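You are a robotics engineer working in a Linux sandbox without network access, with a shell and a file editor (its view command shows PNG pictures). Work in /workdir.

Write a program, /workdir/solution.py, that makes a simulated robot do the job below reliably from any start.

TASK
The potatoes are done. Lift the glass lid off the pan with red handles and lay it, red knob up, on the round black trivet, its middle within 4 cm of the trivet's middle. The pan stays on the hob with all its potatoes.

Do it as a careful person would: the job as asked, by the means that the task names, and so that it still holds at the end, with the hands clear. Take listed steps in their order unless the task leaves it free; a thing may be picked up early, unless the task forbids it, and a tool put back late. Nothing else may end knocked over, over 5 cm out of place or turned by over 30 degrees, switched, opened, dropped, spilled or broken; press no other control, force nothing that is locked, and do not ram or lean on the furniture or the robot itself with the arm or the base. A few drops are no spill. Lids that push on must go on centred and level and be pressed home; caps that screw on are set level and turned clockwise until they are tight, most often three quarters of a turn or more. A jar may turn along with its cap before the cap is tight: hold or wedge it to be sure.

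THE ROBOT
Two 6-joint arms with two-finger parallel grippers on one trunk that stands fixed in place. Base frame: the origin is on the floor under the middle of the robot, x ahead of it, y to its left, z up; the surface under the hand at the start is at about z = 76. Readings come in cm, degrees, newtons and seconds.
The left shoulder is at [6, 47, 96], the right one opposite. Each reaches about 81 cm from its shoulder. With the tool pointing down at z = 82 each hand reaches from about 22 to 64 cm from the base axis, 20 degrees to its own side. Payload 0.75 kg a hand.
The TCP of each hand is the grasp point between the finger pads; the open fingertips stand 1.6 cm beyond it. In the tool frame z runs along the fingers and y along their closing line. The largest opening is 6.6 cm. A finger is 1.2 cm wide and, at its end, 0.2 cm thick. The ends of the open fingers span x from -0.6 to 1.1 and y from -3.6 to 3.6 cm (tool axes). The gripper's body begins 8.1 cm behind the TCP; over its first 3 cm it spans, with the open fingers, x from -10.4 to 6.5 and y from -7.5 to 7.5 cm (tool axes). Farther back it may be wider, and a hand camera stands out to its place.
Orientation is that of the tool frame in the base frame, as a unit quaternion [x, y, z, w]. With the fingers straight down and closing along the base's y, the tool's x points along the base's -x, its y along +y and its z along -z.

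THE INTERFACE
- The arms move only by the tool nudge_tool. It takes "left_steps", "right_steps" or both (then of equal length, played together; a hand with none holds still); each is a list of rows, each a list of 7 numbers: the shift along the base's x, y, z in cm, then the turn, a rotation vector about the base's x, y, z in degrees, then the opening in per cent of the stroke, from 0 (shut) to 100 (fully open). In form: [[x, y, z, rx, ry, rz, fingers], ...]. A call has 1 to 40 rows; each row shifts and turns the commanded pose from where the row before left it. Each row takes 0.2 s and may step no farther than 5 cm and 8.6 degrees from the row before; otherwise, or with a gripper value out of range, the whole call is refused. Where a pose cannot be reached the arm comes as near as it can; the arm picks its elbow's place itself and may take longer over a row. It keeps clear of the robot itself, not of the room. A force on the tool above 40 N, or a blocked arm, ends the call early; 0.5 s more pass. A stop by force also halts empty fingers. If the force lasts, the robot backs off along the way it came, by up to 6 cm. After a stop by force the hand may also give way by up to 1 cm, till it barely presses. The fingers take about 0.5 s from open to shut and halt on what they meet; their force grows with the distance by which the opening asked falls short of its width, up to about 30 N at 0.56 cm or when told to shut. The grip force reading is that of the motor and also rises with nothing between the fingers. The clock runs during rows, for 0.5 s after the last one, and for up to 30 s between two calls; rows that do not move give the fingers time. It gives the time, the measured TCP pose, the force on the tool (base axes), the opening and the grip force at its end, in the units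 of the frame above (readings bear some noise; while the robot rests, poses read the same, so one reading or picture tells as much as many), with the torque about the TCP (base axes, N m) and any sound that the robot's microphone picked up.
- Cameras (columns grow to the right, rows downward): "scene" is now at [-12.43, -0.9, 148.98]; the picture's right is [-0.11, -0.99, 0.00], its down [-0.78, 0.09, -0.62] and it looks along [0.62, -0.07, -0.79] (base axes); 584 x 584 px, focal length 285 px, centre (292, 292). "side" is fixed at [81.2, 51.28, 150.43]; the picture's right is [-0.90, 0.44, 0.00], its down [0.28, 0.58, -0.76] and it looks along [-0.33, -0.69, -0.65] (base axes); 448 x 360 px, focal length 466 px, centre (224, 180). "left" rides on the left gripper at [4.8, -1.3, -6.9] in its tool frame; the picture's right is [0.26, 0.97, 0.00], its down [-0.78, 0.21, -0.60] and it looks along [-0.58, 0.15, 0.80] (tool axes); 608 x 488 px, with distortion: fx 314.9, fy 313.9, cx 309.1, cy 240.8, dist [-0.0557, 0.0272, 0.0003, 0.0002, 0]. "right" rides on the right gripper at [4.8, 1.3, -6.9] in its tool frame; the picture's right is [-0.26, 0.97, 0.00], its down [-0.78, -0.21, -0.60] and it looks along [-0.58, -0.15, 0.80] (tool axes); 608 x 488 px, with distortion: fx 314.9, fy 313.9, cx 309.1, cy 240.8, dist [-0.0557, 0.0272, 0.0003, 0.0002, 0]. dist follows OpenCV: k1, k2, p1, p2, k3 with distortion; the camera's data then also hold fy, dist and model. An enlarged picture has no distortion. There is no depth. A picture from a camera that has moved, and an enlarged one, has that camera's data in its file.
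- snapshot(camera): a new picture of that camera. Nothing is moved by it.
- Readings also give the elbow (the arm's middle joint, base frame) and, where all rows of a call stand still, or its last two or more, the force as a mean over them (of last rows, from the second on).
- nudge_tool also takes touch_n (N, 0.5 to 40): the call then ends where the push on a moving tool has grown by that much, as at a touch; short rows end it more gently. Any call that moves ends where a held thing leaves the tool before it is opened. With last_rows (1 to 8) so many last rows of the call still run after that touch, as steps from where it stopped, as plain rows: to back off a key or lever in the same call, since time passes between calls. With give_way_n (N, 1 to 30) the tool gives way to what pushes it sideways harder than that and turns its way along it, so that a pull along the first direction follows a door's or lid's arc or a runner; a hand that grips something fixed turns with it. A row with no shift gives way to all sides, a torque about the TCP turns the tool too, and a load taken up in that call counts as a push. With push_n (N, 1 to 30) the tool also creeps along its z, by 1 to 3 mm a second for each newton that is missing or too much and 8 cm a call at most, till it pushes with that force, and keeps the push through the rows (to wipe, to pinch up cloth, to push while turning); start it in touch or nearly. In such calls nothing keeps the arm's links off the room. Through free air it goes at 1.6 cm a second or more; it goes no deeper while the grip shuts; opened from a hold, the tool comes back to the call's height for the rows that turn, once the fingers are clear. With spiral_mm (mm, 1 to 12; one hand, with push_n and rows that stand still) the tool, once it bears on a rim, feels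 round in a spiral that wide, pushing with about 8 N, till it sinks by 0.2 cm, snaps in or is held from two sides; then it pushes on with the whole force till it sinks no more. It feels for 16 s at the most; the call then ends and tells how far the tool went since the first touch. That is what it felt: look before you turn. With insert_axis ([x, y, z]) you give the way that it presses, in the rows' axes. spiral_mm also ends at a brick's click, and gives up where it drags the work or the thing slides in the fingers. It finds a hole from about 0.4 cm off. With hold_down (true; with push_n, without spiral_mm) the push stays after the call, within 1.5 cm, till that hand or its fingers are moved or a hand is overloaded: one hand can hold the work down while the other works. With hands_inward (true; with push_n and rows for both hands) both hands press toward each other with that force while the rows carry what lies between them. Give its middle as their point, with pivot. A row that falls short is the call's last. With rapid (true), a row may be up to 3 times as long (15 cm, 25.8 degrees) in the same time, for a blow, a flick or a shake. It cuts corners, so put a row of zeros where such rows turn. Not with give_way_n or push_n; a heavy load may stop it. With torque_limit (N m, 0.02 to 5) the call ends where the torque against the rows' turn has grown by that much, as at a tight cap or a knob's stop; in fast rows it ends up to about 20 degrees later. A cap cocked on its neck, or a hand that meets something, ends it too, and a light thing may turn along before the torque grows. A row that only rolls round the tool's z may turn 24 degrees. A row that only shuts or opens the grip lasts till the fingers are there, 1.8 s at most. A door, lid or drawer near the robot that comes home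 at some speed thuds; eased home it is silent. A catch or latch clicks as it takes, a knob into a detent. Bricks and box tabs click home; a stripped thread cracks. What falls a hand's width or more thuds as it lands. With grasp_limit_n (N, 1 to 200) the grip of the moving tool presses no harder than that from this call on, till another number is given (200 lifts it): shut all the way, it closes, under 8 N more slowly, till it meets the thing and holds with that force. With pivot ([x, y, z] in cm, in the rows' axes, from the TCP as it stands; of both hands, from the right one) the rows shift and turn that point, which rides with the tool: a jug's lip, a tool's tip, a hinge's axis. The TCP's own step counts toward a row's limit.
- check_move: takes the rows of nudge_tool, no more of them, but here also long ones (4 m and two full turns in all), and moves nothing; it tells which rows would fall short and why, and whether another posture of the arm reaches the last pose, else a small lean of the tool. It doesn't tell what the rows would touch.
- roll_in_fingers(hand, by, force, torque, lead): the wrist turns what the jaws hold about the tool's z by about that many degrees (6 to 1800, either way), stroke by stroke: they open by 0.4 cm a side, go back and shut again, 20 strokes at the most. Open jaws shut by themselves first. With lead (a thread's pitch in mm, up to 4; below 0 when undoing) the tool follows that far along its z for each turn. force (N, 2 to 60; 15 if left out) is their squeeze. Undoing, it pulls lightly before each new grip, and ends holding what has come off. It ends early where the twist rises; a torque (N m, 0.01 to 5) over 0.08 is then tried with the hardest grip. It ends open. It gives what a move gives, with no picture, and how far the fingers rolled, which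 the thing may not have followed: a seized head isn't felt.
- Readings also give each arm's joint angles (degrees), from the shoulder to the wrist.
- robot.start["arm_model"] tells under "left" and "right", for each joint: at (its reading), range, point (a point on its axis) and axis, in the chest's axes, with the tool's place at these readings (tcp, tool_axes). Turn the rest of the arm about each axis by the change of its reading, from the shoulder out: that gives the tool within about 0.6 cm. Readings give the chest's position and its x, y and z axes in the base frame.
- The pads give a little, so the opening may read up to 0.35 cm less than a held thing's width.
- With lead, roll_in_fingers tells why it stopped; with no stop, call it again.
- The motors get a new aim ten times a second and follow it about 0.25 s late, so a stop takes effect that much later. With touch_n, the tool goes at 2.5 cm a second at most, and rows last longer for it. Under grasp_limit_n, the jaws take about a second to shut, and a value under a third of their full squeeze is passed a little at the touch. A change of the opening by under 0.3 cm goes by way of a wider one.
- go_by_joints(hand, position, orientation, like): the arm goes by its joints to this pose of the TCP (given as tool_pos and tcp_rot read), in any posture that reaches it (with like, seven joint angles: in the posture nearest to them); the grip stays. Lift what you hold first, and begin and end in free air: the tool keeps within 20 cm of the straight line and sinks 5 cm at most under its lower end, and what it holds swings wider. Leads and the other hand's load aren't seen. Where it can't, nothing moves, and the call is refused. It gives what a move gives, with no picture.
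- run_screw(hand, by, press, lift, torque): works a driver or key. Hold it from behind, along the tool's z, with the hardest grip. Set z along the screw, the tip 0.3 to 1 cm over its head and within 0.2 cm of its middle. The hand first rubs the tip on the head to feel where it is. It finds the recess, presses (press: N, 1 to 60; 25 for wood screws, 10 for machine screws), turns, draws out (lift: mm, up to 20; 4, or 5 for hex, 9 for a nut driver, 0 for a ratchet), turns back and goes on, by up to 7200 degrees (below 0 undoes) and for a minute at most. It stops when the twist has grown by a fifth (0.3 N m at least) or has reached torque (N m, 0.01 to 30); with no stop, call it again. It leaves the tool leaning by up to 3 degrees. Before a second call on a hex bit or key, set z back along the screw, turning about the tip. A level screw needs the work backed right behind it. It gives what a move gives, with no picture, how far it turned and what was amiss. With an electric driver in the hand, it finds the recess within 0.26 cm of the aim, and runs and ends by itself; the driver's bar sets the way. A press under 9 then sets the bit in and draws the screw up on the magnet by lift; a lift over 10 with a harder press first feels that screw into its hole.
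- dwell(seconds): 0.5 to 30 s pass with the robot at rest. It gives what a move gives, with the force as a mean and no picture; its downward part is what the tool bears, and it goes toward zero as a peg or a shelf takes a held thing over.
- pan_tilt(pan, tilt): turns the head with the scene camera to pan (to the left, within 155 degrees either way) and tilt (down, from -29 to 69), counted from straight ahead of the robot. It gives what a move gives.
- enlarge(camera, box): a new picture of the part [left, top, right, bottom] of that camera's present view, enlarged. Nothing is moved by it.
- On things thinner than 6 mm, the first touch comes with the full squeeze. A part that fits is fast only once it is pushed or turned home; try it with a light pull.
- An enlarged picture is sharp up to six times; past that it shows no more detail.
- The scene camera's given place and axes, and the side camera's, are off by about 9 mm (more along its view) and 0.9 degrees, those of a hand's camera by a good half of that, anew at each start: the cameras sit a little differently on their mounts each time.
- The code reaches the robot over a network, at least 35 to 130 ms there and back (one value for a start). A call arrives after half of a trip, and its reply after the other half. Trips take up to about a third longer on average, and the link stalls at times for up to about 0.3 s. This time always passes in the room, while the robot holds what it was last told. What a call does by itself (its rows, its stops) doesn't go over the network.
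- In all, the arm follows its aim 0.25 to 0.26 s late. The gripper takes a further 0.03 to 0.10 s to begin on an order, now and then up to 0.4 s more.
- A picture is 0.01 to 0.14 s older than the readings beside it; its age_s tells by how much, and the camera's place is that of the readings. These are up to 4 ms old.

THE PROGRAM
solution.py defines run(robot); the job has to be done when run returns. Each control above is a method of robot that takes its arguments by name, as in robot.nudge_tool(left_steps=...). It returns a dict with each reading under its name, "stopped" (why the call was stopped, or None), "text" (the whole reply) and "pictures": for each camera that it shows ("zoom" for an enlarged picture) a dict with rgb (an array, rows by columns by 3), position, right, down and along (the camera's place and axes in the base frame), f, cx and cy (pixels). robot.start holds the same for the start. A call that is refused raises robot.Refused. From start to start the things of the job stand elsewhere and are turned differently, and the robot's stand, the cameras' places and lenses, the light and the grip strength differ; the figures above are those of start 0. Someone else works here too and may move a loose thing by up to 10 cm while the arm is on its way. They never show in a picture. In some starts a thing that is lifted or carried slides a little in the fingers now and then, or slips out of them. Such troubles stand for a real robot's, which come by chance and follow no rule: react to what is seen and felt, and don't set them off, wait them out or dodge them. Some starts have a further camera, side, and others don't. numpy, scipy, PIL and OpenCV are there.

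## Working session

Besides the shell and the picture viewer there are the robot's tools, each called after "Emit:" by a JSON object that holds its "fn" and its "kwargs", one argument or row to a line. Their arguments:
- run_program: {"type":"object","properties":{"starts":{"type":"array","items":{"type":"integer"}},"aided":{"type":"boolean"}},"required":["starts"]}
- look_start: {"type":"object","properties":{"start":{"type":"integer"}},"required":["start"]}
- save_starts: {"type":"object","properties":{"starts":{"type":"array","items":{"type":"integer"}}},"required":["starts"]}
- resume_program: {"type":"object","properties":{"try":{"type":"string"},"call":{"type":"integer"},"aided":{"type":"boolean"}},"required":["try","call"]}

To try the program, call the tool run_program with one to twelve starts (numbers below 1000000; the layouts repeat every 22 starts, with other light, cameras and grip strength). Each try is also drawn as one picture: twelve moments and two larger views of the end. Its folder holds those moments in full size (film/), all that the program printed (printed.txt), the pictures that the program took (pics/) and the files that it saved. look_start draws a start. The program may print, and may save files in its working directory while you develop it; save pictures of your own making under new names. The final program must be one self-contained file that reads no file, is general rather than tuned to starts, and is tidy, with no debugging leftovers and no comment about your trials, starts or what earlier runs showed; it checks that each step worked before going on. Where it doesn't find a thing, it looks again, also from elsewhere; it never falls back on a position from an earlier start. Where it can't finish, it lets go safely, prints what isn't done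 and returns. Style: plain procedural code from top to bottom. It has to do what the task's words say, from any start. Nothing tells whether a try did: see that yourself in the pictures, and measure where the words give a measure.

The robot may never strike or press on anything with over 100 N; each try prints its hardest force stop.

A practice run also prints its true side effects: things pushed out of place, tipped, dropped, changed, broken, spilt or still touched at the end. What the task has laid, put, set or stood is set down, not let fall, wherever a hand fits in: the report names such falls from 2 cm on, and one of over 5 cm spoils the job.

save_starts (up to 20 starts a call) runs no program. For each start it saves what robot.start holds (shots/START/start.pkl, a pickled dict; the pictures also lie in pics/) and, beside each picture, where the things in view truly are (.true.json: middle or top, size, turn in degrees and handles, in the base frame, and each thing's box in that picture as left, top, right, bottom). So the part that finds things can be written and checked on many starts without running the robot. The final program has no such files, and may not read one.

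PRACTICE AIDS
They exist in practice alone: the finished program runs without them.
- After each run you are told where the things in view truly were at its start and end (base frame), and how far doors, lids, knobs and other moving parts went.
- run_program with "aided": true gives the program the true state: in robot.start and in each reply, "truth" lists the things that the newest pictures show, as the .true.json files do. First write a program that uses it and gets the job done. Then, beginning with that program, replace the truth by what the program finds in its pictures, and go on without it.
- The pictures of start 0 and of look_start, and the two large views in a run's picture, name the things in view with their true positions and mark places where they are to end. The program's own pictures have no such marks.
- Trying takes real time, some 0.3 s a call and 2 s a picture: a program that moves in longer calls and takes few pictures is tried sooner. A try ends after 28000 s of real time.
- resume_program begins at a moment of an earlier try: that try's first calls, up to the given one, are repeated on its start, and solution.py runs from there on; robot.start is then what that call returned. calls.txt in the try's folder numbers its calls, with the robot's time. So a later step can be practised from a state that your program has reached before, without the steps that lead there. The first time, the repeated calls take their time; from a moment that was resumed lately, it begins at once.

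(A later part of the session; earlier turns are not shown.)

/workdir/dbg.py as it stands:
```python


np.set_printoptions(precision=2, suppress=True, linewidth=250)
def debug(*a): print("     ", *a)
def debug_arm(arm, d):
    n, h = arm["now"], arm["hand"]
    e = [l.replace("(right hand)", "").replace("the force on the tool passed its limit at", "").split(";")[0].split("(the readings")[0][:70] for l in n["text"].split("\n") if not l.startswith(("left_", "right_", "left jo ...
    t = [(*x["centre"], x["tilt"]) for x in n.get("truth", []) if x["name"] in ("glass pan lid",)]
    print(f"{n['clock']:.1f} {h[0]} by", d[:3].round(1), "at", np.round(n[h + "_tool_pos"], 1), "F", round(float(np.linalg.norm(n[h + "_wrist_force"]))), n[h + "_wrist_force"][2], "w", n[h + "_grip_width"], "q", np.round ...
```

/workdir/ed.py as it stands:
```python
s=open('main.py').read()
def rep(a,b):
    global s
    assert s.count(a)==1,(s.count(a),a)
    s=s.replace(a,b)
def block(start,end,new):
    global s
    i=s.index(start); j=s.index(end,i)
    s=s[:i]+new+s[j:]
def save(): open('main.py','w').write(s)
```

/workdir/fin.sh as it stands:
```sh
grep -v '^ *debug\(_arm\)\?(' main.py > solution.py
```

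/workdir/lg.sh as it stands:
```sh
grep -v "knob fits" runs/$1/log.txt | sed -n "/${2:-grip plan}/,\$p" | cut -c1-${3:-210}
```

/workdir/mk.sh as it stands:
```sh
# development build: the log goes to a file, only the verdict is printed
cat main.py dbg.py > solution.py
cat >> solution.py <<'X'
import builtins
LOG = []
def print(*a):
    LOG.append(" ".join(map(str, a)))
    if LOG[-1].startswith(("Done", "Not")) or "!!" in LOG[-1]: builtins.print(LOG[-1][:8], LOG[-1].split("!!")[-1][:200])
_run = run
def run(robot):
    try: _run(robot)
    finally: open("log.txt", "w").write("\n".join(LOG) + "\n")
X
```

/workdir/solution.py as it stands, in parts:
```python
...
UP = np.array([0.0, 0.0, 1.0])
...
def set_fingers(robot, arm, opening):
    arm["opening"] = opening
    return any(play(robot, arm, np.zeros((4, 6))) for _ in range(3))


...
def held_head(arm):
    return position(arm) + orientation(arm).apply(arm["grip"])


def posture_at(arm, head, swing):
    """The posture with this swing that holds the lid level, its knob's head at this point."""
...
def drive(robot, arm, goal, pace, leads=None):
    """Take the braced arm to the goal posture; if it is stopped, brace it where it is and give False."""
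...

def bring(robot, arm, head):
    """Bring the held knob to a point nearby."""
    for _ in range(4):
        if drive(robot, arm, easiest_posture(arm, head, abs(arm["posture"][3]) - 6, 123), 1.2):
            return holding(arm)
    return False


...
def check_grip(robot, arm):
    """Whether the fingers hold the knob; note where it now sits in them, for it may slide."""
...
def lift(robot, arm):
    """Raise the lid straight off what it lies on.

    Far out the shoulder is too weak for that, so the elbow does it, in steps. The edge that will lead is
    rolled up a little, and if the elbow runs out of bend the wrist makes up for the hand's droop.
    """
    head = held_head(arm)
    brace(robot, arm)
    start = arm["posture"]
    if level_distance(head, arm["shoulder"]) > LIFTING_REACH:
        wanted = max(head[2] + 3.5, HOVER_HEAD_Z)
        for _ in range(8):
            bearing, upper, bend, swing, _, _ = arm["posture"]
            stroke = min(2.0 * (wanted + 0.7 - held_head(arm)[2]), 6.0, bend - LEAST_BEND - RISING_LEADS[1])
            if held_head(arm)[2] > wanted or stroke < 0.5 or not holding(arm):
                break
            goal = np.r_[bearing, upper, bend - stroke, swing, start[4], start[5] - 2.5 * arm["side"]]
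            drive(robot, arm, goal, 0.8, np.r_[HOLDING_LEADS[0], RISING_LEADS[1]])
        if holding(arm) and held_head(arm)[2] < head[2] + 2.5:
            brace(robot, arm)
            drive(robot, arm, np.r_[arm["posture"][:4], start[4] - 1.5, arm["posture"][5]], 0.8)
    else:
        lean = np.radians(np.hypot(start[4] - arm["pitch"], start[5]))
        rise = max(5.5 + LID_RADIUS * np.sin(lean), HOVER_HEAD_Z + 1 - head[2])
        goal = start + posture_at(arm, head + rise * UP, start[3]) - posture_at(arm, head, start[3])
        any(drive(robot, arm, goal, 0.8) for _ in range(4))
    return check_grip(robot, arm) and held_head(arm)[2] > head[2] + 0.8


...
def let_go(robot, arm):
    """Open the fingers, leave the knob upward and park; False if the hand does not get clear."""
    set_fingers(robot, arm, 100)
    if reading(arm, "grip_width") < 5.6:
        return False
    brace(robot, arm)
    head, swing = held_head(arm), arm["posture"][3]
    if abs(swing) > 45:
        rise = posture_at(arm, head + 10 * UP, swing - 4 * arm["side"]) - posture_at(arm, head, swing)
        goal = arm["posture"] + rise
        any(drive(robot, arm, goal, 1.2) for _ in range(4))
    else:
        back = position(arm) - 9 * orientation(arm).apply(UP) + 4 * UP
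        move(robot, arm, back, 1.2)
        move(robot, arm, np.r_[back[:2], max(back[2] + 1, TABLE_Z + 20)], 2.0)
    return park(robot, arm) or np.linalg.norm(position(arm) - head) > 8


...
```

```bash
cd /workdir && python - <<'E'
exec(open('ed.py').read())
rep("        any(drive(robot, arm, goal, 0.8) for _ in range(4))\n","        drive_on(robot, arm, goal, 0.8)\n")
rep('''        goal = arm["posture"] + rise
        any(drive(robot, arm, goal, 1.2) for _ in range(4))
''','''        drive_on(robot, arm, arm["posture"] + rise, 1.2)
''')
rep('''def bring(robot, arm, head):''','''def drive_on(robot, arm, goal, pace):
    """Drive to the goal posture, going on after a stop."""
    return any(drive(robot, arm, goal, pace) for _ in range(4))


def bring(robot, arm, head):''')
save()
E
cat > mis3.py <<'E'

# development only: lose the lid once just after lift-off, to exercise the recovery
_lift, MIS = lift, {}
def lift(robot, arm):
    ok = _lift(robot, arm)
    if not MIS:
        MIS["done"] = True
        set_fingers(robot, arm, 100); set_fingers(robot, arm, 0); print("LOST")
        return check_grip(robot, arm)
    return ok
E
sh mk.sh; cat mis3.py >> solution.py
```

```text
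(no output)
```

Emit:
{"fn": "run_program", "kwargs": {
  "starts": [66,67,70],
  "aided": true
}}

```text
start 66: the program ran to its end; ended at 147 s after 90 calls; force stops 1, the hardest at 40 N; side effects: none; picture: runs/045_start66/film.png
truly, at the start (base frame, cm): glass pan lid middle [69.7, -9.7, 93.0], turned -90.0 degrees; trivet middle [29.5, -0.1, 76.9], turned -96.0 degrees; more heat key middle [51.4, -11.0, 82.2], slid to -0.0 (shut 0.0, open 0.2); hob power key middle [51.3, -19.3, 82.2], slid to -0.0 (shut 0.0, open 0.2); less heat key middle [51.5, 0.0, 82.2], slid to -0.0 (shut 0.0, open 0.2); induction hob middle [65.0, -9.9, 79.1], turned -90.0 degrees; two-handled pan middle [69.8, -9.7, 86.2], turned -107.0 degrees
truly, at the end (base frame, cm): glass pan lid middle [31.8, 0.2, 80.0], turned 9.0 degrees; trivet middle [29.5, -0.1, 76.9], turned -97.0 degrees; skimmer middle [51.5, -56.0, 76.9], turned 88.0 degrees; serving plate middle [60.0, 52.3, 77.2], turned -90.0 degrees
truly, parts that move: more heat key slides from 0 (shut) to 2 (open) mm: -0 at the start, -0 to -0 on the way, -0 at the end; hob power key slides from 0 (shut) to 2 (open) mm: -0 at the start, -0 to -0 on the way, -0 at the end; less heat key slides from 0 (shut) to 2 (open) mm: -0 at the start, -0 to -0 on the way, -0 at the end
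49.3 r b  ['stopped in row 7 :  40 N ']
Done: th Done: the lid lies on the trivet.

start 67: the program ran to its end; ended at 187 s after 111 calls; force stops 4, the hardest at 40 N; side effects: none; picture: runs/045_start67/film.png
truly, at the start (base frame, cm): glass pan lid middle [69.7, -4.7, 93.0], turned -90.0 degrees; trivet middle [29.5, 5.9, 76.9], turned 54.0 degrees; more heat key middle [51.4, -6.0, 82.2], slid to -0.0 (shut 0.0, open 0.2); hob power key middle [51.3, -14.3, 82.2], slid to -0.0 (shut 0.0, open 0.2); less heat key middle [51.5, 5.0, 82.2], slid to -0.0 (shut 0.0, open 0.2); induction hob middle [65.0, -4.9, 79.1], turned -90.0 degrees; serving plate middle [60.0, 58.9, 77.2], turned -90.0 degrees; dial middle [77.2, 44.9, 80.8], turned to 0.0 degrees (shut 0.0, open 355.0); two-handled pan middle [69.7, -4.7, 86.2], turned -107.0 degrees; kitchen timer middle [77.2, 44.9, 77.7], turned -78.0 degrees
truly, at the end (base frame, cm): glass pan lid middle [30.9, 6.3, 79.8], turned 7.0 degrees; trivet middle [29.6, 6.0, 76.9], turned 55.0 degrees; skimmer middle [51.5, -51.0, 76.9], turned 88.0 degrees; serving plate middle [60.0, 58.9, 77.2], turned -90.0 degrees; spoon middle [54.0, -82.5, 76.9], turned 86.0 degrees
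truly, parts that move: more heat key slides from 0 (shut) to 2 (open) mm: -0 at the start, -0 to -0 on the way, -0 at the end; hob power key slides from 0 (shut) to 2 (open) mm: -0 at the start, -0 to -0 on the way, -0 at the end; less heat key slides from 0 (shut) to 2 (open) mm: -0 at the start, -0 to -0 on the way, -0 at the end; dial turns from 0 (shut) to 355 (open) degrees: 0 at the start, 0 to 0 on the way, 0 at the end
43.8 r b  ['stopped in row 5 :  40 N ']
55.6 r b  ['stopped in row 16 :  40 N ']
58.4 r b  ['stopped in row 12 :  40 N ']
105.5 r   ['stopped in row 3 :  40 N ']
169.5 r   ['right hand out of reach, approached as far as the arm can: row 1 (row ']
Done: th Done: the lid lies on the trivet.

start 70: the program ran to its end; ended at 172 s after 97 calls; force stops 6, the hardest at 40 N; side effects: none; picture: runs/045_start70/film.png
truly, at the start (base frame, cm): glass pan lid middle [74.7, -9.7, 93.0], turned -90.0 degrees; trivet middle [32.5, -10.6, 76.9], turned -3.0 degrees; less heat key middle [56.5, 0.0, 82.2], slid to -0.0 (shut 0.0, open 0.2); hob power key middle [56.3, -19.3, 82.2], slid to -0.0 (shut 0.0, open 0.2); more heat key middle [56.4, -11.0, 82.2], slid to -0.0 (shut 0.0, open 0.2); induction hob middle [70.0, -9.9, 79.1], turned -90.0 degrees; skimmer middle [56.5, -56.0, 76.9], turned 88.0 degrees; two-handled pan middle [74.7, -9.7, 86.2], turned -107.0 degrees; teaspoon middle [70.5, -39.0, 76.7], turned -6.0 degrees; right table drawer middle [44.9, -60.0, 66.1], slid to 0.0 (shut 0.0, open 32.0)
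truly, at the end (base frame, cm): glass pan lid middle [32.3, -10.9, 79.7], turned 20.0 degrees; trivet middle [32.5, -10.6, 76.9], turned -3.0 degrees; skimmer middle [56.5, -56.0, 76.9], turned 88.0 degrees; right table drawer middle [44.9, -60.0, 66.1], slid to 0.0 (shut 0.0, open 32.0); serving plate middle [65.0, 59.1, 77.2], turned -90.0 degrees
truly, parts that move: less heat key slides from 0 (shut) to 2 (open) mm: -0 at the start, -0 to -0 on the way, -0 at the end; hob power key slides from 0 (shut) to 2 (open) mm: -0 at the start, -0 to -0 on the way, -0 at the end; more heat key slides from 0 (shut) to 2 (open) mm: -0 at the start, -0 to -0 on the way, -0 at the end; right table drawer slides from 0 (shut) to 320 (open) mm: 0 at the start, 0 to 0 on the way, 0 at the end; left table drawer slides from 0 (shut) to 320 (open) mm: 0 at the start, 0 to 0 on the way, 0 at the end
56.3 r b  ['stopped in row 15 :  40 N ']
58.5 r b  ['stopped in row 9 :  40 N ']
60.7 r b  ['stopped in row 9 :  40 N ']
62.9 r b  ['stopped in row 8 :  40 N ']
110.8 r   ['stopped in row 17 :  40 N ']
119.3 r   ['stopped in row 19 :  40 N ']
Done: th Done: the lid lies on the trivet.
```

```bash
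cd /workdir; for s in 70 67; do echo == $s; sh lg.sh 045_start$s "w [34]\." 160 | grep -v "ring \|lower \[\|fingertip\|posture\|grip plan" | sed -n '4,26p'; done; grep -B5 -A5 "out of reach" runs/045_start67/log.txt | grep -v "ring \|knob fits" | cut -c1-200
```

```text
== 70
      in tool [-0.36  0.04 -0.09] [-0.92  0.07 -0.4 ]
48.0 r by [0. 0. 0.] at [ 74.4  -8.3 101.7] F 17 -4.2 w 6.62 q [29 62 23  6 19 -4] (75.0, -9.1, 93.5, 2)  
50.2 r by [0. 0. 0.] at [ 74.4  -8.3 101.9] F 11 -0.2 w 0.01 q [29 62 23  6 19 -5] (75.0, -9.1, 93.5, 2)  
LOST
51.9 r by [0. 0. 0.] at [ 74.4  -8.3 102.1] F 18 2.8 w 6.61 q [29 62 23  7 19 -5] (75.0, -9.1, 93.5, 2)  
52.7 r by [0. 0. 0.] at [ 74.4  -8.3 102.4] F 13 -6.0 w 6.61 q [29 62 23  7 19 -5] (75.0, -9.1, 93.5, 2)  
56.3 r by [-7.5 -4.5  6.2] at [ 74.   -8.5 102. ] F 22 -2.4 w 6.61 q [29 59 29  8 17 -6] (75.0, -9.1, 93.5, 2) !! ['stopped in row 15 :  40 N ']
58.5 r by [-7.1 -4.3  6.6] at [73.9 -8.5 99.8] F 20 2.2 w 6.61 q [29 60 32  9 15 -7] (75.0, -9.1, 93.5, 2) !! ['stopped in row 9 :  40 N ']
60.7 r by [-7.  -4.3  8.8] at [73.7 -8.7 97.8] F 8 0.5 w 6.61 q [29 60 35  9 14 -8] (75.0, -9.1, 93.5, 2) !! ['stopped in row 9 :  40 N ']
62.9 r by [-6.7 -4.2 10.8] at [73.3 -8.8 96.1] F 23 -1.3 w 6.61 q [29 59 38 10 13 -9] (75.0, -9.1, 93.5, 2) !! ['stopped in row 8 :  40 N ']
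67.6 r by [-6.4 -4.  13.5] at [ 67.8 -12.4 107.9] F 26 -2.9 w 6.61 q [ 24  37  57  50  23 -52] (75.0, -9.1, 93.5, 2)  
74.0 r by [-35.8 -45.6  -1.9] at [ 31.7 -58.6 109.1] F 13 4.3 w 6.61 q [-26 -14  99   3  95 -76] (75.0, -9.1, 93.5, 2)  
      laid? [ 74.64 -10.63  96.3 ] [63.6 -1.1  5.4] [-0.01 -0.03  1.  ]
      deck 18.59999999999998 hob 19.16158782504922
85.4 r by [30.8 41.  -5.8] at [ 62.  -17.8 102.9] F 18 -0.6 w 6.61 q [ 21  25  80  54  28 -64] (75.0, -9.1, 93.5, 2)  
      in tool [-1.8  -2.93 17.16] [-0.87  0.04 -0.49]
88.7 r by [ 4.6  4.4 -3.2] at [ 66.5 -13.4  99.6] F 18 4.6 w 6.61 q [  24   37   74   96   18 -102] (75.0, -9.1, 93.5, 2)  
      in tool [ 0.75 -1.58 10.22] [-0.95  0.04 -0.3 ]
91.5 r by [ 2.9  2.1 -1.7] at [ 69.4 -11.3  97.8] F 18 6.1 w 6.61 q [ 26  45  62  84  14 -89] (75.0, -9.1, 93.5, 2)  
      in tool [-0.34 -0.95  6.49] [-0.93  0.05 -0.36]
95.1 r by [ 3.1  1.9 -1. ] at [72.6 -9.4 96.8] F 25 4.8 w 6.61 q [ 29  55  45  25   8 -26] (75.0, -9.1, 93.5, 2)  
      in tool [-0.82  0.17  2.2 ] [-0.87  0.05 -0.49]
100.5 r by [ 1.6  1.2 -0.2] at [74.3 -8.1 96.4] F 35 0.4 w 6.61 q [29 64 27  9 16 -9] (75.0, -9.1, 93.5, 2)  
== 67
40.5 r by [-0.1 -0.1  1.7] at [71.3 -3.7 97.8] F 15 -15.0 w 4.67 q [33 64 25  6 21 -4] (69.8, -4.1, 96.1, 2)  
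42.1 r by [-0.1 -0.1  1.3] at [71.3 -3.7 97.8] F 21 -18.1 w 4.67 q [33 65 23  6 23 -4] (69.7, -4.2, 96.0, 3)  
43.8 r by [-0.2 -0.1  1.3] at [71.3 -3.8 98. ] F 2 -0.1 w 4.67 q [33 65 21  5 25 -3] (69.7, -4.3, 96.3, 3) !! ['stopped in row 5 :  40 N ']
44.6 r by [0. 0. 0.] at [71.4 -3.7 98.4] F 11 -3.7 w 4.65 q [33 65 21  6 24 -4] (69.8, -4.1, 96.6, 2)  
      in tool [-0.23 -0.02 -0.68] [-0.94  0.02 -0.35]
47.2 r by [0. 0. 0.] at [71.3 -3.7 98.3] F 7 0.0 w 6.57 q [33 65 22  6 24 -4] (69.7, -4.2, 93.4, 2)  
49.3 r by [0. 0. 0.] at [71.3 -3.7 98.4] F 1 0.1 w 0.0 q [33 64 23  6 23 -4] (69.7, -4.2, 93.4, 2)  
LOST
51.1 r by [0. 0. 0.] at [71.3 -3.7 98.4] F 1 0.9 w 6.6 q [33 64 22  6 23 -4] (69.7, -4.2, 93.4, 2)  
51.9 r by [0. 0. 0.] at [71.3 -3.6 98.5] F 17 -1.7 w 6.6 q [33 64 23  7 22 -5] (69.7, -4.2, 93.4, 2)  
55.6 r by [-6.9 -5.   7. ] at [70.8 -3.9 98.7] F 11 -2.0 w 6.6 q [33 61 29  7 20 -5] (69.7, -4.2, 93.4, 2) !! ['stopped in row 16 :  40 N ']
58.4 r by [-6.5 -4.7  6.8] at [70.5 -4.2 97.2] F 29 -3.6 w 6.6 q [33 60 33  8 19 -6] (69.7, -4.2, 93.4, 2) !! ['stopped in row 12 :  40 N ']
64.6 r by [-6.1 -4.4  8.3] at [ 64.8  -8.2 104.2] F 25 -3.2 w 6.6 q [ 29  37  63  58  21 -62] (69.7, -4.2, 93.4, 2)  
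65.7 r by [-0.4 -0.4  2.3] at [ 64.3  -8.6 105.9] F 9 -8.2 w 6.6 q [ 28  35  63  53  22 -57] (69.7, -4.2, 93.4, 2)  
71.9 r by [-32.3 -49.4   0.1] at [ 32.2 -58.5 109.4] F 14 4.9 w 6.6 q [-26 -14  99   3  95 -76] (69.7, -4.2, 93.4, 2)  
      laid? [69.21 -4.17 93.08] [56.71 -9.93  5.4 ] [ 0.03 -0.03  1.  ]
      deck 15.89999999999999 hob 16.890195879542908
82.4 r by [25.9 45.8 -7.4] at [ 57.4 -12.8 101.6] F 13 0.3 w 6.6 q [ 26  25  80  44  33 -57] (69.7, -4.2, 93.4, 2)  
      in tool [-3.49 -4.81 15.66] [-0.83 -0.04 -0.56]
85.8 r by [ 5.2  3.9 -2.5] at [62.6 -8.9 99. ] F 18 5.3 w 6.6 q [ 29  36  76  91  18 -98] (69.7, -4.2, 93.4, 2)  
      in tool [-0.53 -1.91  9.6 ] [-0.94 -0.04 -0.33]
88.7 r by [ 3.1  2.4 -0.7] at [65.8 -6.6 98.2] F 19 5.0 w 6.6 q [ 30  44  62  76  16 -81] (69.7, -4.2, 93.4, 2)  
      in tool [ 0.35 -0.99  5.67] [-0.95 -0.04 -0.32]
      rim [28.87  5.91 77.4 ] reckoned [-2.34 -0.14  0.  ] 0.38 trivet [27.05  5.59 77.4 ] True
      spot offset [1.95 0.   0.  ] room 0.5501370745457681
      miss 1.85 gain -0.1
169.5 r by [0. 0. 0.] at [30.9  6.4 82.7] F 1 0.6 w 6.59 q [  46   63   59   78   80 -123] (30.9, 6.3, 79.8, 1) !! ['right hand out of reach, approached as far as the arm can: row 1 (row ']
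170.8 r by [0. 0. 0.] at [30.9  6.4 82.7] F 1 1.0 w 6.59 q [  46   63   59   78   80 -123] (30.9, 6.3, 79.8, 1)  
171.6 r by [0. 0. 0.] at [30.9  6.3 82.7] F 7 -6.4 w 6.59 q [  46   63   59   78   80 -123] (30.9, 6.3, 79.8, 1)  
174.8 r by [-0.1 -0.1 11.8] at [31.3  6.8 94. ] F 8 -7.2 w 6.59 q [  46   54   53   74   86 -112] (30.9, 6.3, 79.8, 1)  
      posture [46.  24.9 42.3 90.5 16.5 -4.6] off [-0.1 -1.2  0.8  1.1 -0.6  2.4] [3.8 2. ]
183.4 r by [  0.7 -64.8  12. ] at [ 31.9 -53.8 108. ] F 10 -8.6 w 6.59 q [-18 -17 104   5  94 -82] (30.9, 6.3, 79.8, 1)  
```

```bash
cd /workdir && python - <<'E'
exec(open('ed.py').read())
rep('''    head, swing = held_head(arm), arm["posture"][3]
    if abs(swing) > 45:
        rise = posture_at(arm, head + 10 * UP, swing - 4 * arm["side"]) - posture_at(arm, head, swing)
        drive_on(robot, arm, arm["posture"] + rise, 1.2)
    else:
''','''    head, start = held_head(arm), arm["posture"]
    bend, swing = start[2:4]
    if abs(swing) > 45:
        rise = posture_at(arm, head + 10 * UP, swing - 4 * arm["side"]) - posture_at(arm, head, swing)
        drive_on(robot, arm, start + rise, 1.2)
    elif bend < 30 and drive_on(robot, arm, start + [0, 28 - bend / 2, -0.5, 0, 0, 0], 1.2):
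        # The stretched arm has risen first, so that the shoulder can sink while the elbow bends.
        drive_on(robot, arm, start + [0, 26 - bend / 2, 36 - bend, 0, 0, 0], 2.0)
    else:
''')
save()
E
sh mk.sh; cat mis3.py >> solution.py
```

```text
(no output)
```

Emit:
{"fn": "run_program", "kwargs": {
  "starts": [67,70],
  "aided": true
}}

```text
start 67: the program ran to its end; ended at 171 s after 91 calls; force stops 2, the hardest at 40 N; side effects: none; picture: runs/046_start67/film.png
truly, at the start (base frame, cm): glass pan lid middle [69.7, -4.7, 93.0], turned -90.0 degrees; trivet middle [29.5, 5.9, 76.9], turned 54.0 degrees; more heat key middle [51.4, -6.0, 82.2], slid to -0.0 (shut 0.0, open 0.2); hob power key middle [51.3, -14.3, 82.2], slid to -0.0 (shut 0.0, open 0.2); less heat key middle [51.5, 5.0, 82.2], slid to -0.0 (shut 0.0, open 0.2); induction hob middle [65.0, -4.9, 79.1], turned -90.0 degrees; serving plate middle [60.0, 58.9, 77.2], turned -90.0 degrees; dial middle [77.2, 44.9, 80.8], turned to 0.0 degrees (shut 0.0, open 355.0); two-handled pan middle [69.7, -4.7, 86.2], turned -107.0 degrees; kitchen timer middle [77.2, 44.9, 77.7], turned -78.0 degrees
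truly, at the end (base frame, cm): glass pan lid middle [31.8, 6.5, 80.0], turned -7.0 degrees; trivet middle [29.5, 5.9, 76.9], turned 54.0 degrees; skimmer middle [51.5, -51.0, 76.9], turned 88.0 degrees; serving plate middle [60.0, 58.9, 77.2], turned -90.0 degrees; spoon middle [54.0, -82.5, 76.9], turned 86.0 degrees
truly, parts that move: more heat key slides from 0 (shut) to 2 (open) mm: -0 at the start, -0 to -0 on the way, -0 at the end; hob power key slides from 0 (shut) to 2 (open) mm: -0 at the start, -0 to -0 on the way, -0 at the end; less heat key slides from 0 (shut) to 2 (open) mm: -0 at the start, -0 to -0 on the way, -0 at the end; dial turns from 0 (shut) to 355 (open) degrees: 0 at the start, 0 to 0 on the way, 0 at the end
46.1 r b  ['stopped in row 1 :  40 N ']
108.0 r   ['stopped in row 4 :  40 N ']
Done: th Done: the lid lies on the trivet.

start 70: the program ran to its end; ended at 168 s after 90 calls; force stops 1, the hardest at 40 N; side effects: none; picture: runs/046_start70/film.png
truly, at the start (base frame, cm): glass pan lid middle [74.7, -9.7, 93.0], turned -90.0 degrees; trivet middle [32.5, -10.6, 76.9], turned -3.0 degrees; less heat key middle [56.5, 0.0, 82.2], slid to -0.0 (shut 0.0, open 0.2); hob power key middle [56.3, -19.3, 82.2], slid to -0.0 (shut 0.0, open 0.2); more heat key middle [56.4, -11.0, 82.2], slid to -0.0 (shut 0.0, open 0.2); induction hob middle [70.0, -9.9, 79.1], turned -90.0 degrees; skimmer middle [56.5, -56.0, 76.9], turned 88.0 degrees; two-handled pan middle [74.7, -9.7, 86.2], turned -107.0 degrees; teaspoon middle [70.5, -39.0, 76.7], turned -6.0 degrees; right table drawer middle [44.9, -60.0, 66.1], slid to 0.0 (shut 0.0, open 32.0)
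truly, at the end (base frame, cm): glass pan lid middle [32.7, -10.8, 79.7], turned 20.0 degrees; trivet middle [32.5, -10.6, 76.9], turned -3.0 degrees; skimmer middle [56.5, -56.0, 76.9], turned 88.0 degrees; right table drawer middle [44.9, -60.0, 66.1], slid to 0.0 (shut 0.0, open 32.0); serving plate middle [65.0, 59.1, 77.2], turned -90.0 degrees
truly, parts that move: less heat key slides from 0 (shut) to 2 (open) mm: -0 at the start, -0 to -0 on the way, -0 at the end; hob power key slides from 0 (shut) to 2 (open) mm: -0 at the start, -0 to -0 on the way, -0 at the end; more heat key slides from 0 (shut) to 2 (open) mm: -0 at the start, -0 to -0 on the way, -0 at the end; right table drawer slides from 0 (shut) to 320 (open) mm: 0 at the start, 0 to 0 on the way, 0 at the end; left table drawer slides from 0 (shut) to 320 (open) mm: 0 at the start, 0 to 0 on the way, 0 at the end
109.6 r   ['stopped in row 10 :  40 N ']
Done: th Done: the lid lies on the trivet.
```

```bash
cd /workdir && for s in 70 67; do echo == $s; sh lg.sh 046_start$s "LOST" 160 | grep -v "ring \|lower \[\|fingertip\|grip plan" | head -16; done
```

```text
== 70
LOST
52.1 r by [0. 0. 0.] at [ 74.4  -8.4 102.1] F 18 -3.8 w 6.58 q [29 62 23  6 19 -4] (74.9, -9.2, 93.4, 2)  
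52.8 r by [0. 0. 0.] at [ 74.4  -8.4 102.4] F 26 0.4 w 6.58 q [29 62 23  6 19 -4] (74.9, -9.2, 93.4, 2)  
58.9 r by [-9.1 -5.  23.2] at [ 66.4 -12.7 126.1] F 20 5.7 w 6.58 q [29 40 20  3 42 -1] (74.9, -9.2, 93.4, 2)  
      posture [29.  39.3  9.9  2.2 11.5  2. ] off [-0.  -0.8  2.3 -0.1  2.7  0.2] [3.8 2. ]
66.6 r by [  5.2   2.9 -19. ] at [ 70.3 -10.6 109.9] F 8 7.0 w 6.58 q [29 42 47  9 15 -7] (74.9, -9.2, 93.4, 2)  
      posture [28.9 36.8 35.6  2.4 14.2  2.2] off [ 0.1 -0.3  0.4 -0.3 -0.   0.1] [0.9 0. ]
74.7 r by [-38.3 -47.4  -3.9] at [ 32.2 -58.1 105.9] F 15 4.0 w 6.58 q [-24 -14 105   1  90 -73] (74.9, -9.2, 93.4, 2)  
      laid? [ 74.53 -10.69  96.3 ] [63.43 -1.16  5.4 ] [ 0.   -0.03  1.  ]
      deck 18.59999999999998 hob 19.00021105544014
85.3 r by [30.2 40.4 -2.6] at [ 61.9 -18.  103.1] F 18 0.1 w 6.58 q [ 20  25  80  55  28 -65] (74.9, -9.2, 93.4, 2)  
      in tool [-1.5  -2.96 17.31] [-0.87  0.04 -0.49]
88.6 r by [ 4.5  4.4 -3.5] at [ 66.4 -13.5  99.4] F 18 4.8 w 6.58 q [  24   37   74   98   18 -104] (74.9, -9.2, 93.4, 2)  
      in tool [ 0.59 -1.56 10.23] [-0.95  0.04 -0.31]
91.2 r by [ 3.   2.2 -1.5] at [ 69.4 -11.4  97.8] F 18 6.0 w 6.58 q [ 26  45  62  84  14 -88] (74.9, -9.2, 93.4, 2)  
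      in tool [-0.29 -0.82  6.47] [-0.93  0.05 -0.35]
== 67
LOST
51.4 r by [0. 0. 0.] at [71.2 -3.7 98.6] F 1 0.5 w 6.54 q [33 65 20  6 26 -5] (69.6, -4.6, 93.0, 0)  
52.2 r by [0. 0. 0.] at [71.3 -3.7 98.6] F 6 -5.9 w 6.54 q [33 66 19  6 26 -4] (69.6, -4.6, 93.0, 0)  
58.4 r by [-8.9 -5.8 24.1] at [ 63.4  -8.8 123.7] F 20 5.4 w 6.54 q [33 41 19  3 49 -1] (69.6, -4.6, 93.0, 0)  
      posture [32.9 38.3  8.2  2.5 18.3  1.8] off [-0.  -1.1  1.1  0.2  2.4  0.1] [3.8 2. ]
66.9 r by [  5.1   3.3 -19.8] at [ 67.3  -6.4 106.5] F 10 6.9 w 6.54 q [33 43 47  7 20 -5] (69.6, -4.6, 93.0, 0)  
      posture [32.9 35.9 36.4  2.5 20.5  2. ] off [ 0.  -0.6 -0.4  0.3  0.2 -0.1] [0.9 0. ]
75.1 r by [-35.3 -51.6  -0.5] at [ 32.5 -57.9 106.1] F 14 5.1 w 6.54 q [-23 -13 104   1  90 -72] (69.6, -4.6, 93.0, 0)  
      laid? [68.93 -4.54 92.79] [ 56.44 -10.9    5.4 ] [0.04 0.   1.  ]
      deck 15.99999999999999 hob 17.296355565961058
82.1 r by [25.5 44.7 -4.1] at [ 57.1 -13.5 101.6] F 18 -1.8 w 6.54 q [ 26  24  81  45  34 -58] (69.6, -4.6, 93.0, 0)  
      in tool [-3.43 -4.93 16.13] [-0.84 -0.02 -0.55]
85.6 r by [ 5.7  4.4 -2.9] at [63.  -9.1 98.5] F 16 3.9 w 6.54 q [ 28  37  75  87  18 -94] (69.6, -4.6, 93.0, 0)  
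      in tool [-0.5  -1.68  9.13] [-0.94 -0.01 -0.33]
88.3 r by [ 2.8  2.2 -0.7] at [65.8 -6.8 97.7] F 20 4.6 w 6.54 q [ 30  44  63  77  16 -82] (69.6, -4.6, 93.0, 0)  
      in tool [ 0.21 -1.05  5.53] [-0.95 -0.01 -0.32]
```

```bash
cd /workdir && sh fin.sh && grep -c "debug\|truth\|open(" solution.py; python -c "import solution" && cp solution.py final_v1.py && sed -n '/^def let_go/,$p' solution.py
```

```text
0
def let_go(robot, arm):
    """Open the fingers, leave the knob upward and park; False if the hand does not get clear."""
    set_fingers(robot, arm, 100)
    if reading(arm, "grip_width") < 5.6:
        return False
    brace(robot, arm)
    head, start = held_head(arm), arm["posture"]
    bend, swing = start[2:4]
    if abs(swing) > 45:
        rise = posture_at(arm, head + 10 * UP, swing - 4 * arm["side"]) - posture_at(arm, head, swing)
        drive_on(robot, arm, start + rise, 1.2)
    elif bend < 30 and drive_on(robot, arm, start + [0, 28 - bend / 2, -0.5, 0, 0, 0], 1.2):
        # The stretched arm has risen first, so that the shoulder can sink while the elbow bends.
        drive_on(robot, arm, start + [0, 26 - bend / 2, 36 - bend, 0, 0, 0], 2.0)
    else:
        back = position(arm) - 9 * orientation(arm).apply(UP) + 4 * UP
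        move(robot, arm, back, 1.2)
        move(robot, arm, np.r_[back[:2], max(back[2] + 1, TABLE_Z + 20)], 2.0)
    return park(robot, arm) or np.linalg.norm(position(arm) - head) > 8


def run(robot):
    arms = {}
    for hand, side in (("left", 1), ("right", -1)):
        arms[hand] = {"hand": hand, "side": side, "shoulder": SHOULDER * [1, side, 1], "now": robot.start,
                      "opening": 100, "camera_shift": None, "grip": np.zeros(3), "pitch": 25.0}
        park(robot, arms[hand])
    site = None
    for attempt in range(ATTEMPTS + 1):
        knob, trivet = survey(robot, arms, site)
        if knob is None or trivet is None:
            print("Not done: the", "lid" if knob is None else "trivet", "was not found.")
            return
        if lid_is_laid(knob, trivet):
            print("Done: the lid lies on the trivet.")
            return
        if attempt == ATTEMPTS:
            break
        site = site or map_site(snapshot(robot, "scene"), knob["head"], trivet)
        site["trivet"] = trivet
        arm = min(arms.values(), key=lambda a: level_distance(np.array([knob["head"], trivet]), a["shoulder"]).max())
        if grip_knob(robot, arm, knob["head"]):
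            laid = lift(robot, arm) and carry(robot, arm, landing_spot(site, 1.3)) and lay(robot, arm, site)
            if not laid and holding(arm):
                lower(robot, arm, held_head(arm))
        if not let_go(robot, arm):
            print("Not done: the hand is not clear of the lid.")
            return
    print("Not done: the lid does not lie on the trivet.")
```

Emit:
{"fn": "run_program", "kwargs": {
  "starts": [110,111,112,113,114,115,116,117,118,119,120]
}}

```text
start 110: the program ran to its end; ended at 99 s after 64 calls; force stops 0; side effects: none; picture: runs/047_start110/film.png
truly, at the start (base frame, cm): glass pan lid middle [69.7, -9.7, 93.0], turned -90.0 degrees; trivet middle [29.5, -0.1, 76.9], turned -97.0 degrees; more heat key middle [51.4, -11.0, 82.2], slid to -0.0 (shut 0.0, open 0.2); hob power key middle [51.3, -19.3, 82.2], slid to -0.0 (shut 0.0, open 0.2); less heat key middle [51.5, 0.0, 82.2], slid to -0.0 (shut 0.0, open 0.2); induction hob middle [65.0, -9.9, 79.1], turned -90.0 degrees; two-handled pan middle [69.7, -9.7, 86.2], turned -107.0 degrees; clear water bottle middle [77.2, -32.2, 88.1], turned -90.0 degrees; teaspoon middle [65.5, -39.0, 76.7], turned -6.0 degrees
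truly, at the end (base frame, cm): glass pan lid middle [31.3, 0.2, 79.9], turned 22.0 degrees; trivet middle [29.7, 0.1, 76.9], turned -95.0 degrees; skimmer middle [51.5, -56.0, 76.9], turned 88.0 degrees; serving plate middle [60.0, 52.3, 77.2], turned -90.0 degrees
truly, parts that move: more heat key slides from 0 (shut) to 2 (open) mm: -0 at the start, -0 to -0 on the way, -0 at the end; hob power key slides from 0 (shut) to 2 (open) mm: -0 at the start, -0 to -0 on the way, -0 at the end; less heat key slides from 0 (shut) to 2 (open) mm: -0 at the start, -0 to -0 on the way, -0 at the end
Done: the lid lies on the trivet.

start 111: the program ran to its end; ended at 120 s after 73 calls; force stops 1, the hardest at 40 N; side effects: none; picture: runs/047_start111/film.png
truly, at the start (base frame, cm): glass pan lid middle [69.7, -4.7, 93.0], turned -90.0 degrees; trivet middle [29.5, 5.9, 76.9], turned 54.0 degrees; less heat key middle [51.5, 5.0, 82.2], slid to -0.0 (shut 0.0, open 0.2); more heat key middle [51.4, -6.0, 82.2], slid to -0.0 (shut 0.0, open 0.2); hob power key middle [51.3, -14.3, 82.2], slid to -0.0 (shut 0.0, open 0.2)
truly, at the end (base frame, cm): glass pan lid middle [32.0, 6.5, 80.0], turned -3.0 degrees; trivet middle [29.7, 6.0, 76.9], turned 54.0 degrees; skimmer middle [51.5, -51.0, 76.9], turned 88.0 degrees; serving plate middle [60.0, 58.9, 77.2], turned -90.0 degrees; spoon middle [54.0, -82.5, 76.9], turned 86.0 degrees
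truly, parts that move: less heat key slides from 0 (shut) to 2 (open) mm: -0 at the start, -0 to -0 on the way, -0 at the end; more heat key slides from 0 (shut) to 2 (open) mm: -0 at the start, -0 to -0 on the way, -0 at the end; hob power key slides from 0 (shut) to 2 (open) mm: -0 at the start, -0 to -0 on the way, -0 at the end
Done: the lid lies on the trivet.

start 112: the program ran to its end; ended at 98 s after 53 calls; force stops 0; side effects: none; picture: runs/047_start112/film.png
truly, at the start (base frame, cm): glass pan lid middle [69.7, -4.7, 93.0], turned -90.0 degrees; trivet middle [31.7, -16.7, 76.9], turned -48.0 degrees; more heat key middle [51.4, -6.0, 82.2], slid to -0.0 (shut 0.0, open 0.2); less heat key middle [51.5, 5.0, 82.2], slid to -0.0 (shut 0.0, open 0.2); hob power key middle [51.3, -14.3, 82.2], slid to -0.0 (shut 0.0, open 0.2); skimmer middle [51.5, -51.0, 76.9], turned 88.0 degrees; induction hob middle [65.0, -4.9, 79.1], turned -90.0 degrees; two-handled pan middle [69.8, -4.7, 86.2], turned -107.0 degrees; teaspoon middle [65.5, -34.0, 76.7], turned -6.0 degrees
truly, at the end (base frame, cm): glass pan lid middle [32.1, -16.8, 79.7], turned 8.0 degrees; trivet middle [31.7, -16.7, 76.9], turned -48.0 degrees; skimmer middle [51.5, -51.0, 76.9], turned 88.0 degrees; serving plate middle [60.0, 54.3, 77.2], turned -90.0 degrees; spoon middle [54.0, -82.5, 76.9], turned 86.0 degrees; kitchen scale tare button middle [60.9, -75.0, 77.9], slid to -0.0 (shut 0.0, open 0.2)
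truly, parts that move: more heat key slides from 0 (shut) to 2 (open) mm: -0 at the start, -0 to -0 on the way, -0 at the end; less heat key slides from 0 (shut) to 2 (open) mm: -0 at the start, -0 to -0 on the way, -0 at the end; hob power key slides from 0 (shut) to 2 (open) mm: -0 at the start, -0 to -0 on the way, -0 at the end; kitchen scale tare button slides from 0 (shut) to 2 (open) mm: -0 at the start, -0 to -0 on the way, -0 at the end
Done: the lid lies on the trivet.

start 113: the program ran to its end; ended at 107 s after 67 calls; force stops 0; side effects: none; picture: runs/047_start113/film.png
truly, at the start (base frame, cm): glass pan lid middle [69.7, -9.7, 93.0], turned -90.0 degrees; trivet middle [29.5, 6.2, 76.9], turned -58.0 degrees; skimmer middle [51.5, -56.0, 76.9], turned 88.0 degrees; spoon middle [54.0, -87.5, 76.9], turned 86.0 degrees; kitchen scale tare button middle [60.9, -80.0, 77.9], slid to -0.0 (shut 0.0, open 0.2); less heat key middle [51.5, 0.0, 82.2], slid to -0.0 (shut 0.0, open 0.2); kitchen scale middle [69.5, -74.5, 76.9], turned -90.0 degrees; sauce bowl middle [71.0, -52.5, 79.4], turned -90.0 degrees; long life milk carton middle [67.5, -92.0, 86.1], turned -100.0 degrees; serving plate middle [60.0, 56.9, 77.2], turned -90.0 degrees; more heat key middle [51.4, -11.0, 82.2], slid to -0.0 (shut 0.0, open 0.2); teaspoon middle [65.5, -39.0, 76.7], turned -6.0 degrees
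truly, at the end (base frame, cm): glass pan lid middle [29.8, 6.2, 79.7], turned 14.0 degrees; trivet middle [29.7, 6.2, 76.9], turned -58.0 degrees; skimmer middle [51.5, -56.0, 76.9], turned 88.0 degrees; serving plate middle [60.0, 56.9, 77.2], turned -90.0 degrees
truly, parts that move: kitchen scale tare button slides from 0 (shut) to 2 (open) mm: -0 at the start, -0 to -0 on the way, -0 at the end; less heat key slides from 0 (shut) to 2 (open) mm: -0 at the start, -0 to -0 on the way, -0 at the end; more heat key slides from 0 (shut) to 2 (open) mm: -0 at the start, -0 to -0 on the way, -0 at the end; hob power key slides from 0 (shut) to 2 (open) mm: -0 at the start, -0 to -0 on the way, -0 at the end
Done: the lid lies on the trivet.

start 114: the program ran to its end; ended at 95 s after 54 calls; force stops 0; side effects: none; picture: runs/047_start114/film.png
truly, at the start (base frame, cm): glass pan lid middle [74.7, -9.7, 93.0], turned -90.0 degrees; trivet middle [32.5, -10.6, 76.9], turned -3.0 degrees; hob power key middle [56.3, -19.3, 82.2], slid to -0.0 (shut 0.0, open 0.2); less heat key middle [56.5, 0.0, 82.2], slid to -0.0 (shut 0.0, open 0.2); more heat key middle [56.4, -11.0, 82.2], slid to -0.0 (shut 0.0, open 0.2); skimmer middle [56.5, -56.0, 76.9], turned 88.0 degrees; teaspoon middle [70.5, -39.0, 76.7], turned -6.0 degrees; induction hob middle [70.0, -9.9, 79.1], turned -90.0 degrees; two-handled pan middle [74.7, -9.7, 86.2], turned -107.0 degrees; clear water bottle middle [82.2, -32.2, 88.1], turned -90.0 degrees; right table drawer middle [44.9, -60.0, 66.1], slid to 0.0 (shut 0.0, open 32.0)
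truly, at the end (base frame, cm): glass pan lid middle [33.1, -11.1, 79.7], turned 24.0 degrees; trivet middle [32.5, -10.6, 76.9], turned -3.0 degrees; skimmer middle [56.5, -56.0, 76.9], turned 88.0 degrees; right table drawer middle [44.9, -60.0, 66.1], slid to 0.0 (shut 0.0, open 32.0); serving plate middle [65.0, 59.1, 77.2], turned -90.0 degrees
truly, parts that move: hob power key slides from 0 (shut) to 2 (open) mm: -0 at the start, -0 to -0 on the way, -0 at the end; less heat key slides from 0 (shut) to 2 (open) mm: -0 at the start, -0 to -0 on the way, -0 at the end; more heat key slides from 0 (shut) to 2 (open) mm: -0 at the start, -0 to -0 on the way, -0 at the end; right table drawer slides from 0 (shut) to 320 (open) mm: 0 at the start, 0 to 0 on the way, 0 at the end
Done: the lid lies on the trivet.

start 115: the program ran to its end; ended at 81 s after 52 calls; force stops 0; side effects: none; picture: runs/047_start115/film.png
truly, at the start (base frame, cm): glass pan lid middle [69.7, -14.7, 93.0], turned -90.0 degrees; trivet middle [30.1, -9.5, 76.9], turned 2.0 degrees; hob power key middle [51.3, -24.3, 82.2], slid to -0.0 (shut 0.0, open 0.2); less heat key middle [51.5, -5.0, 82.2], slid to -0.0 (shut 0.0, open 0.2); more heat key middle [51.4, -16.0, 82.2], slid to -0.0 (shut 0.0, open 0.2); teaspoon middle [65.5, -44.0, 76.7], turned -6.0 degrees; induction hob middle [65.0, -14.9, 79.1], turned -90.0 degrees; two-handled pan middle [69.8, -14.7, 86.2], turned -107.0 degrees; clear water bottle middle [77.2, -37.2, 88.1], turned -90.0 degrees; skimmer middle [51.5, -61.0, 76.9], turned 88.0 degrees; sauce bowl middle [71.0, -57.5, 79.4], turned -90.0 degrees
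truly, at the end (base frame, cm): glass pan lid middle [32.2, -9.2, 79.9], turned 21.0 degrees; trivet middle [30.1, -9.5, 76.9], turned 2.0 degrees; skimmer middle [51.5, -61.0, 76.9], turned 88.0 degrees; serving plate middle [60.0, 53.3, 77.2], turned -90.0 degrees
truly, parts that move: hob power key slides from 0 (shut) to 2 (open) mm: -0 at the start, -0 to -0 on the way, -0 at the end; less heat key slides from 0 (shut) to 2 (open) mm: -0 at the start, -0 to -0 on the way, -0 at the end; more heat key slides from 0 (shut) to 2 (open) mm: -0 at the start, -0 to -0 on the way, -0 at the end
Done: the lid lies on the trivet.

start 116: the program ran to its end; ended at 93 s after 52 calls; force stops 0; side effects: none; picture: runs/047_start116/film.png
truly, at the start (base frame, cm): glass pan lid middle [69.7, -4.7, 93.0], turned -90.0 degrees; trivet middle [34.0, -6.2, 76.9], turned -110.0 degrees; less heat key middle [51.5, 5.0, 82.2], slid to -0.0 (shut 0.0, open 0.2); hob power key middle [51.3, -14.3, 82.2], slid to -0.0 (shut 0.0, open 0.2); more heat key middle [51.4, -6.0, 82.2], slid to -0.0 (shut 0.0, open 0.2); induction hob middle [65.0, -4.9, 79.1], turned -90.0 degrees; two-handled pan middle [69.7, -4.7, 86.2], turned -107.0 degrees; skimmer middle [51.5, -51.0, 76.9], turned 88.0 degrees; teaspoon middle [65.5, -34.0, 76.7], turned -6.0 degrees; clear water bottle middle [77.2, -27.2, 88.1], turned -90.0 degrees
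truly, at the end (base frame, cm): glass pan lid middle [34.2, -6.0, 79.7], turned 16.0 degrees; trivet middle [34.0, -6.2, 76.9], turned -110.0 degrees; skimmer middle [51.5, -51.0, 76.9], turned 88.0 degrees; serving plate middle [60.0, 71.9, 77.2], turned -90.0 degrees; spoon middle [54.0, -82.5, 76.9], turned 86.0 degrees
truly, parts that move: less heat key slides from 0 (shut) to 2 (open) mm: -0 at the start, -0 to -0 on the way, -0 at the end; hob power key slides from 0 (shut) to 2 (open) mm: -0 at the start, -0 to -0 on the way, -0 at the end; more heat key slides from 0 (shut) to 2 (open) mm: -0 at the start, -0 to -0 on the way, -0 at the end
Done: the lid lies on the trivet.

start 117: the program ran to its end; ended at 95 s after 53 calls; force stops 0; side effects: none; picture: runs/047_start117/film.png
truly, at the start (base frame, cm): glass pan lid middle [69.7, -4.7, 93.0], turned -90.0 degrees; trivet middle [30.7, -2.8, 76.9], turned -3.0 degrees; hob power key middle [51.3, -14.3, 82.2], slid to -0.0 (shut 0.0, open 0.2); less heat key middle [51.5, 5.0, 82.2], slid to -0.0 (shut 0.0, open 0.2); more heat key middle [51.4, -6.0, 82.2], slid to -0.0 (shut 0.0, open 0.2); induction hob middle [65.0, -4.9, 79.1], turned -90.0 degrees; two-handled pan middle [69.7, -4.7, 86.2], turned -107.0 degrees; teaspoon middle [65.5, -34.0, 76.7], turned -6.0 degrees; skimmer middle [51.5, -51.0, 76.9], turned 88.0 degrees; clear water bottle middle [77.2, -27.2, 88.1], turned -90.0 degrees
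truly, at the end (base frame, cm): glass pan lid middle [31.7, -2.6, 79.8], turned 14.0 degrees; trivet middle [30.7, -2.8, 76.9], turned -3.0 degrees; skimmer middle [51.5, -51.0, 76.9], turned 88.0 degrees; serving plate middle [56.0, 67.5, 77.2], turned -90.0 degrees; spoon middle [54.0, -82.5, 76.9], turned 86.0 degrees
truly, parts that move: hob power key slides from 0 (shut) to 2 (open) mm: -0 at the start, -0 to -0 on the way, -0 at the end; less heat key slides from 0 (shut) to 2 (open) mm: -0 at the start, -0 to -0 on the way, -0 at the end; more heat key slides from 0 (shut) to 2 (open) mm: -0 at the start, -0 to -0 on the way, -0 at the end
Done: the lid lies on the trivet.

start 118: the program ran to its end; ended at 92 s after 52 calls; force stops 0; side effects: none; picture: runs/047_start118/film.png
truly, at the start (base frame, cm): glass pan lid middle [69.7, -9.7, 93.0], turned -90.0 degrees; trivet middle [34.1, -15.5, 76.9], turned 161.0 degrees; less heat key middle [51.5, 0.0, 82.2], slid to -0.0 (shut 0.0, open 0.2); hob power key middle [51.3, -19.3, 82.2], slid to -0.0 (shut 0.0, open 0.2); more heat key middle [51.4, -11.0, 82.2], slid to -0.0 (shut 0.0, open 0.2); skimmer middle [51.5, -56.0, 76.9], turned 88.0 degrees; teaspoon middle [65.5, -39.0, 76.7], turned -6.0 degrees; induction hob middle [65.0, -9.9, 79.1], turned -90.0 degrees; two-handled pan middle [69.8, -9.7, 86.2], turned -107.0 degrees; clear water bottle middle [77.2, -32.2, 88.1], turned -90.0 degrees; sauce bowl middle [71.0, -52.5, 79.4], turned -90.0 degrees
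truly, at the end (base frame, cm): glass pan lid middle [34.2, -15.2, 79.7], turned 21.0 degrees; trivet middle [34.1, -15.5, 76.9], turned 161.0 degrees; skimmer middle [51.5, -56.0, 76.9], turned 88.0 degrees; serving plate middle [60.0, 58.0, 77.2], turned -90.0 degrees
truly, parts that move: less heat key slides from 0 (shut) to 2 (open) mm: -0 at the start, -0 to -0 on the way, -0 at the end; hob power key slides from 0 (shut) to 2 (open) mm: -0 at the start, -0 to -0 on the way, -0 at the end; more heat key slides from 0 (shut) to 2 (open) mm: -0 at the start, -0 to -0 on the way, -0 at the end
Done: the lid lies on the trivet.

start 119: the program ran to its end; ended at 90 s after 53 calls; force stops 0; side effects: none; picture: runs/047_start119/film.png
truly, at the start (base frame, cm): glass pan lid middle [69.7, -4.7, 93.0], turned -90.0 degrees; trivet middle [31.2, 10.8, 76.9], turned 121.0 degrees; skimmer middle [51.5, -51.0, 76.9], turned 88.0 degrees; less heat key middle [51.5, 5.0, 82.2], slid to -0.0 (shut 0.0, open 0.2); spoon middle [54.0, -82.5, 76.9], turned 86.0 degrees; kitchen scale tare button middle [60.9, -75.0, 77.9], slid to -0.0 (shut 0.0, open 0.2); serving plate middle [60.0, 62.3, 77.2], turned -90.0 degrees; kitchen scale middle [69.5, -69.5, 76.9], turned -90.0 degrees; dial middle [77.2, 48.3, 80.8], turned to 0.0 degrees (shut 0.0, open 355.0); long life milk carton middle [67.5, -87.0, 86.1], turned -100.0 degrees; sauce bowl middle [71.0, -47.5, 79.4], turned -90.0 degrees; kitchen timer middle [77.2, 48.3, 77.7], turned -78.0 degrees; more heat key middle [51.4, -6.0, 82.2], slid to -0.0 (shut 0.0, open 0.2)
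truly, at the end (base frame, cm): glass pan lid middle [32.1, 11.2, 79.8], turned -15.0 degrees; trivet middle [31.2, 10.8, 76.9], turned 121.0 degrees; skimmer middle [51.5, -51.0, 76.9], turned 88.0 degrees; serving plate middle [60.0, 62.3, 77.2], turned -90.0 degrees
truly, parts that move: less heat key slides from 0 (shut) to 2 (open) mm: -0 at the start, -0 to -0 on the way, -0 at the end; kitchen scale tare button slides from 0 (shut) to 2 (open) mm: -0 at the start, -0 to -0 on the way, -0 at the end; dial turns from 0 (shut) to 355 (open) degrees: 0 at the start, 0 to 0 on the way, 0 at the end; more heat key slides from 0 (shut) to 2 (open) mm: -0 at the start, -0 to -0 on the way, -0 at the end; hob power key slides from 0 (shut) to 2 (open) mm: -0 at the start, -0 to -0 on the way, -0 at the end
Done: the lid lies on the trivet.

start 120: the program ran to its end; ended at 111 s after 67 calls; force stops 1, the hardest at 40 N; side effects: none; picture: runs/047_start120/film.png
truly, at the start (base frame, cm): glass pan lid middle [69.7, -9.7, 93.0], turned -90.0 degrees; trivet middle [28.3, 1.5, 76.9], turned -5.0 degrees; more heat key middle [51.4, -11.0, 82.2], slid to -0.0 (shut 0.0, open 0.2); less heat key middle [51.5, 0.0, 82.2], slid to -0.0 (shut 0.0, open 0.2); hob power key middle [51.3, -19.3, 82.2], slid to -0.0 (shut 0.0, open 0.2); induction hob middle [65.0, -9.9, 79.1], turned -90.0 degrees; two-handled pan middle [69.7, -9.7, 86.2], turned -107.0 degrees
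truly, at the end (base frame, cm): glass pan lid middle [31.3, 1.5, 80.5], turned 18.0 degrees; trivet middle [28.4, 1.7, 76.9], turned -4.0 degrees; skimmer middle [51.5, -56.0, 76.9], turned 88.0 degrees; serving plate middle [60.0, 58.6, 77.2], turned -90.0 degrees
truly, parts that move: more heat key slides from 0 (shut) to 2 (open) mm: -0 at the start, -0 to -0 on the way, -0 at the end; less heat key slides from 0 (shut) to 2 (open) mm: -0 at the start, -0 to -0 on the way, -0 at the end; hob power key slides from 0 (shut) to 2 (open) mm: -0 at the start, -0 to -0 on the way, -0 at the end
Done: the lid lies on the trivet.
```

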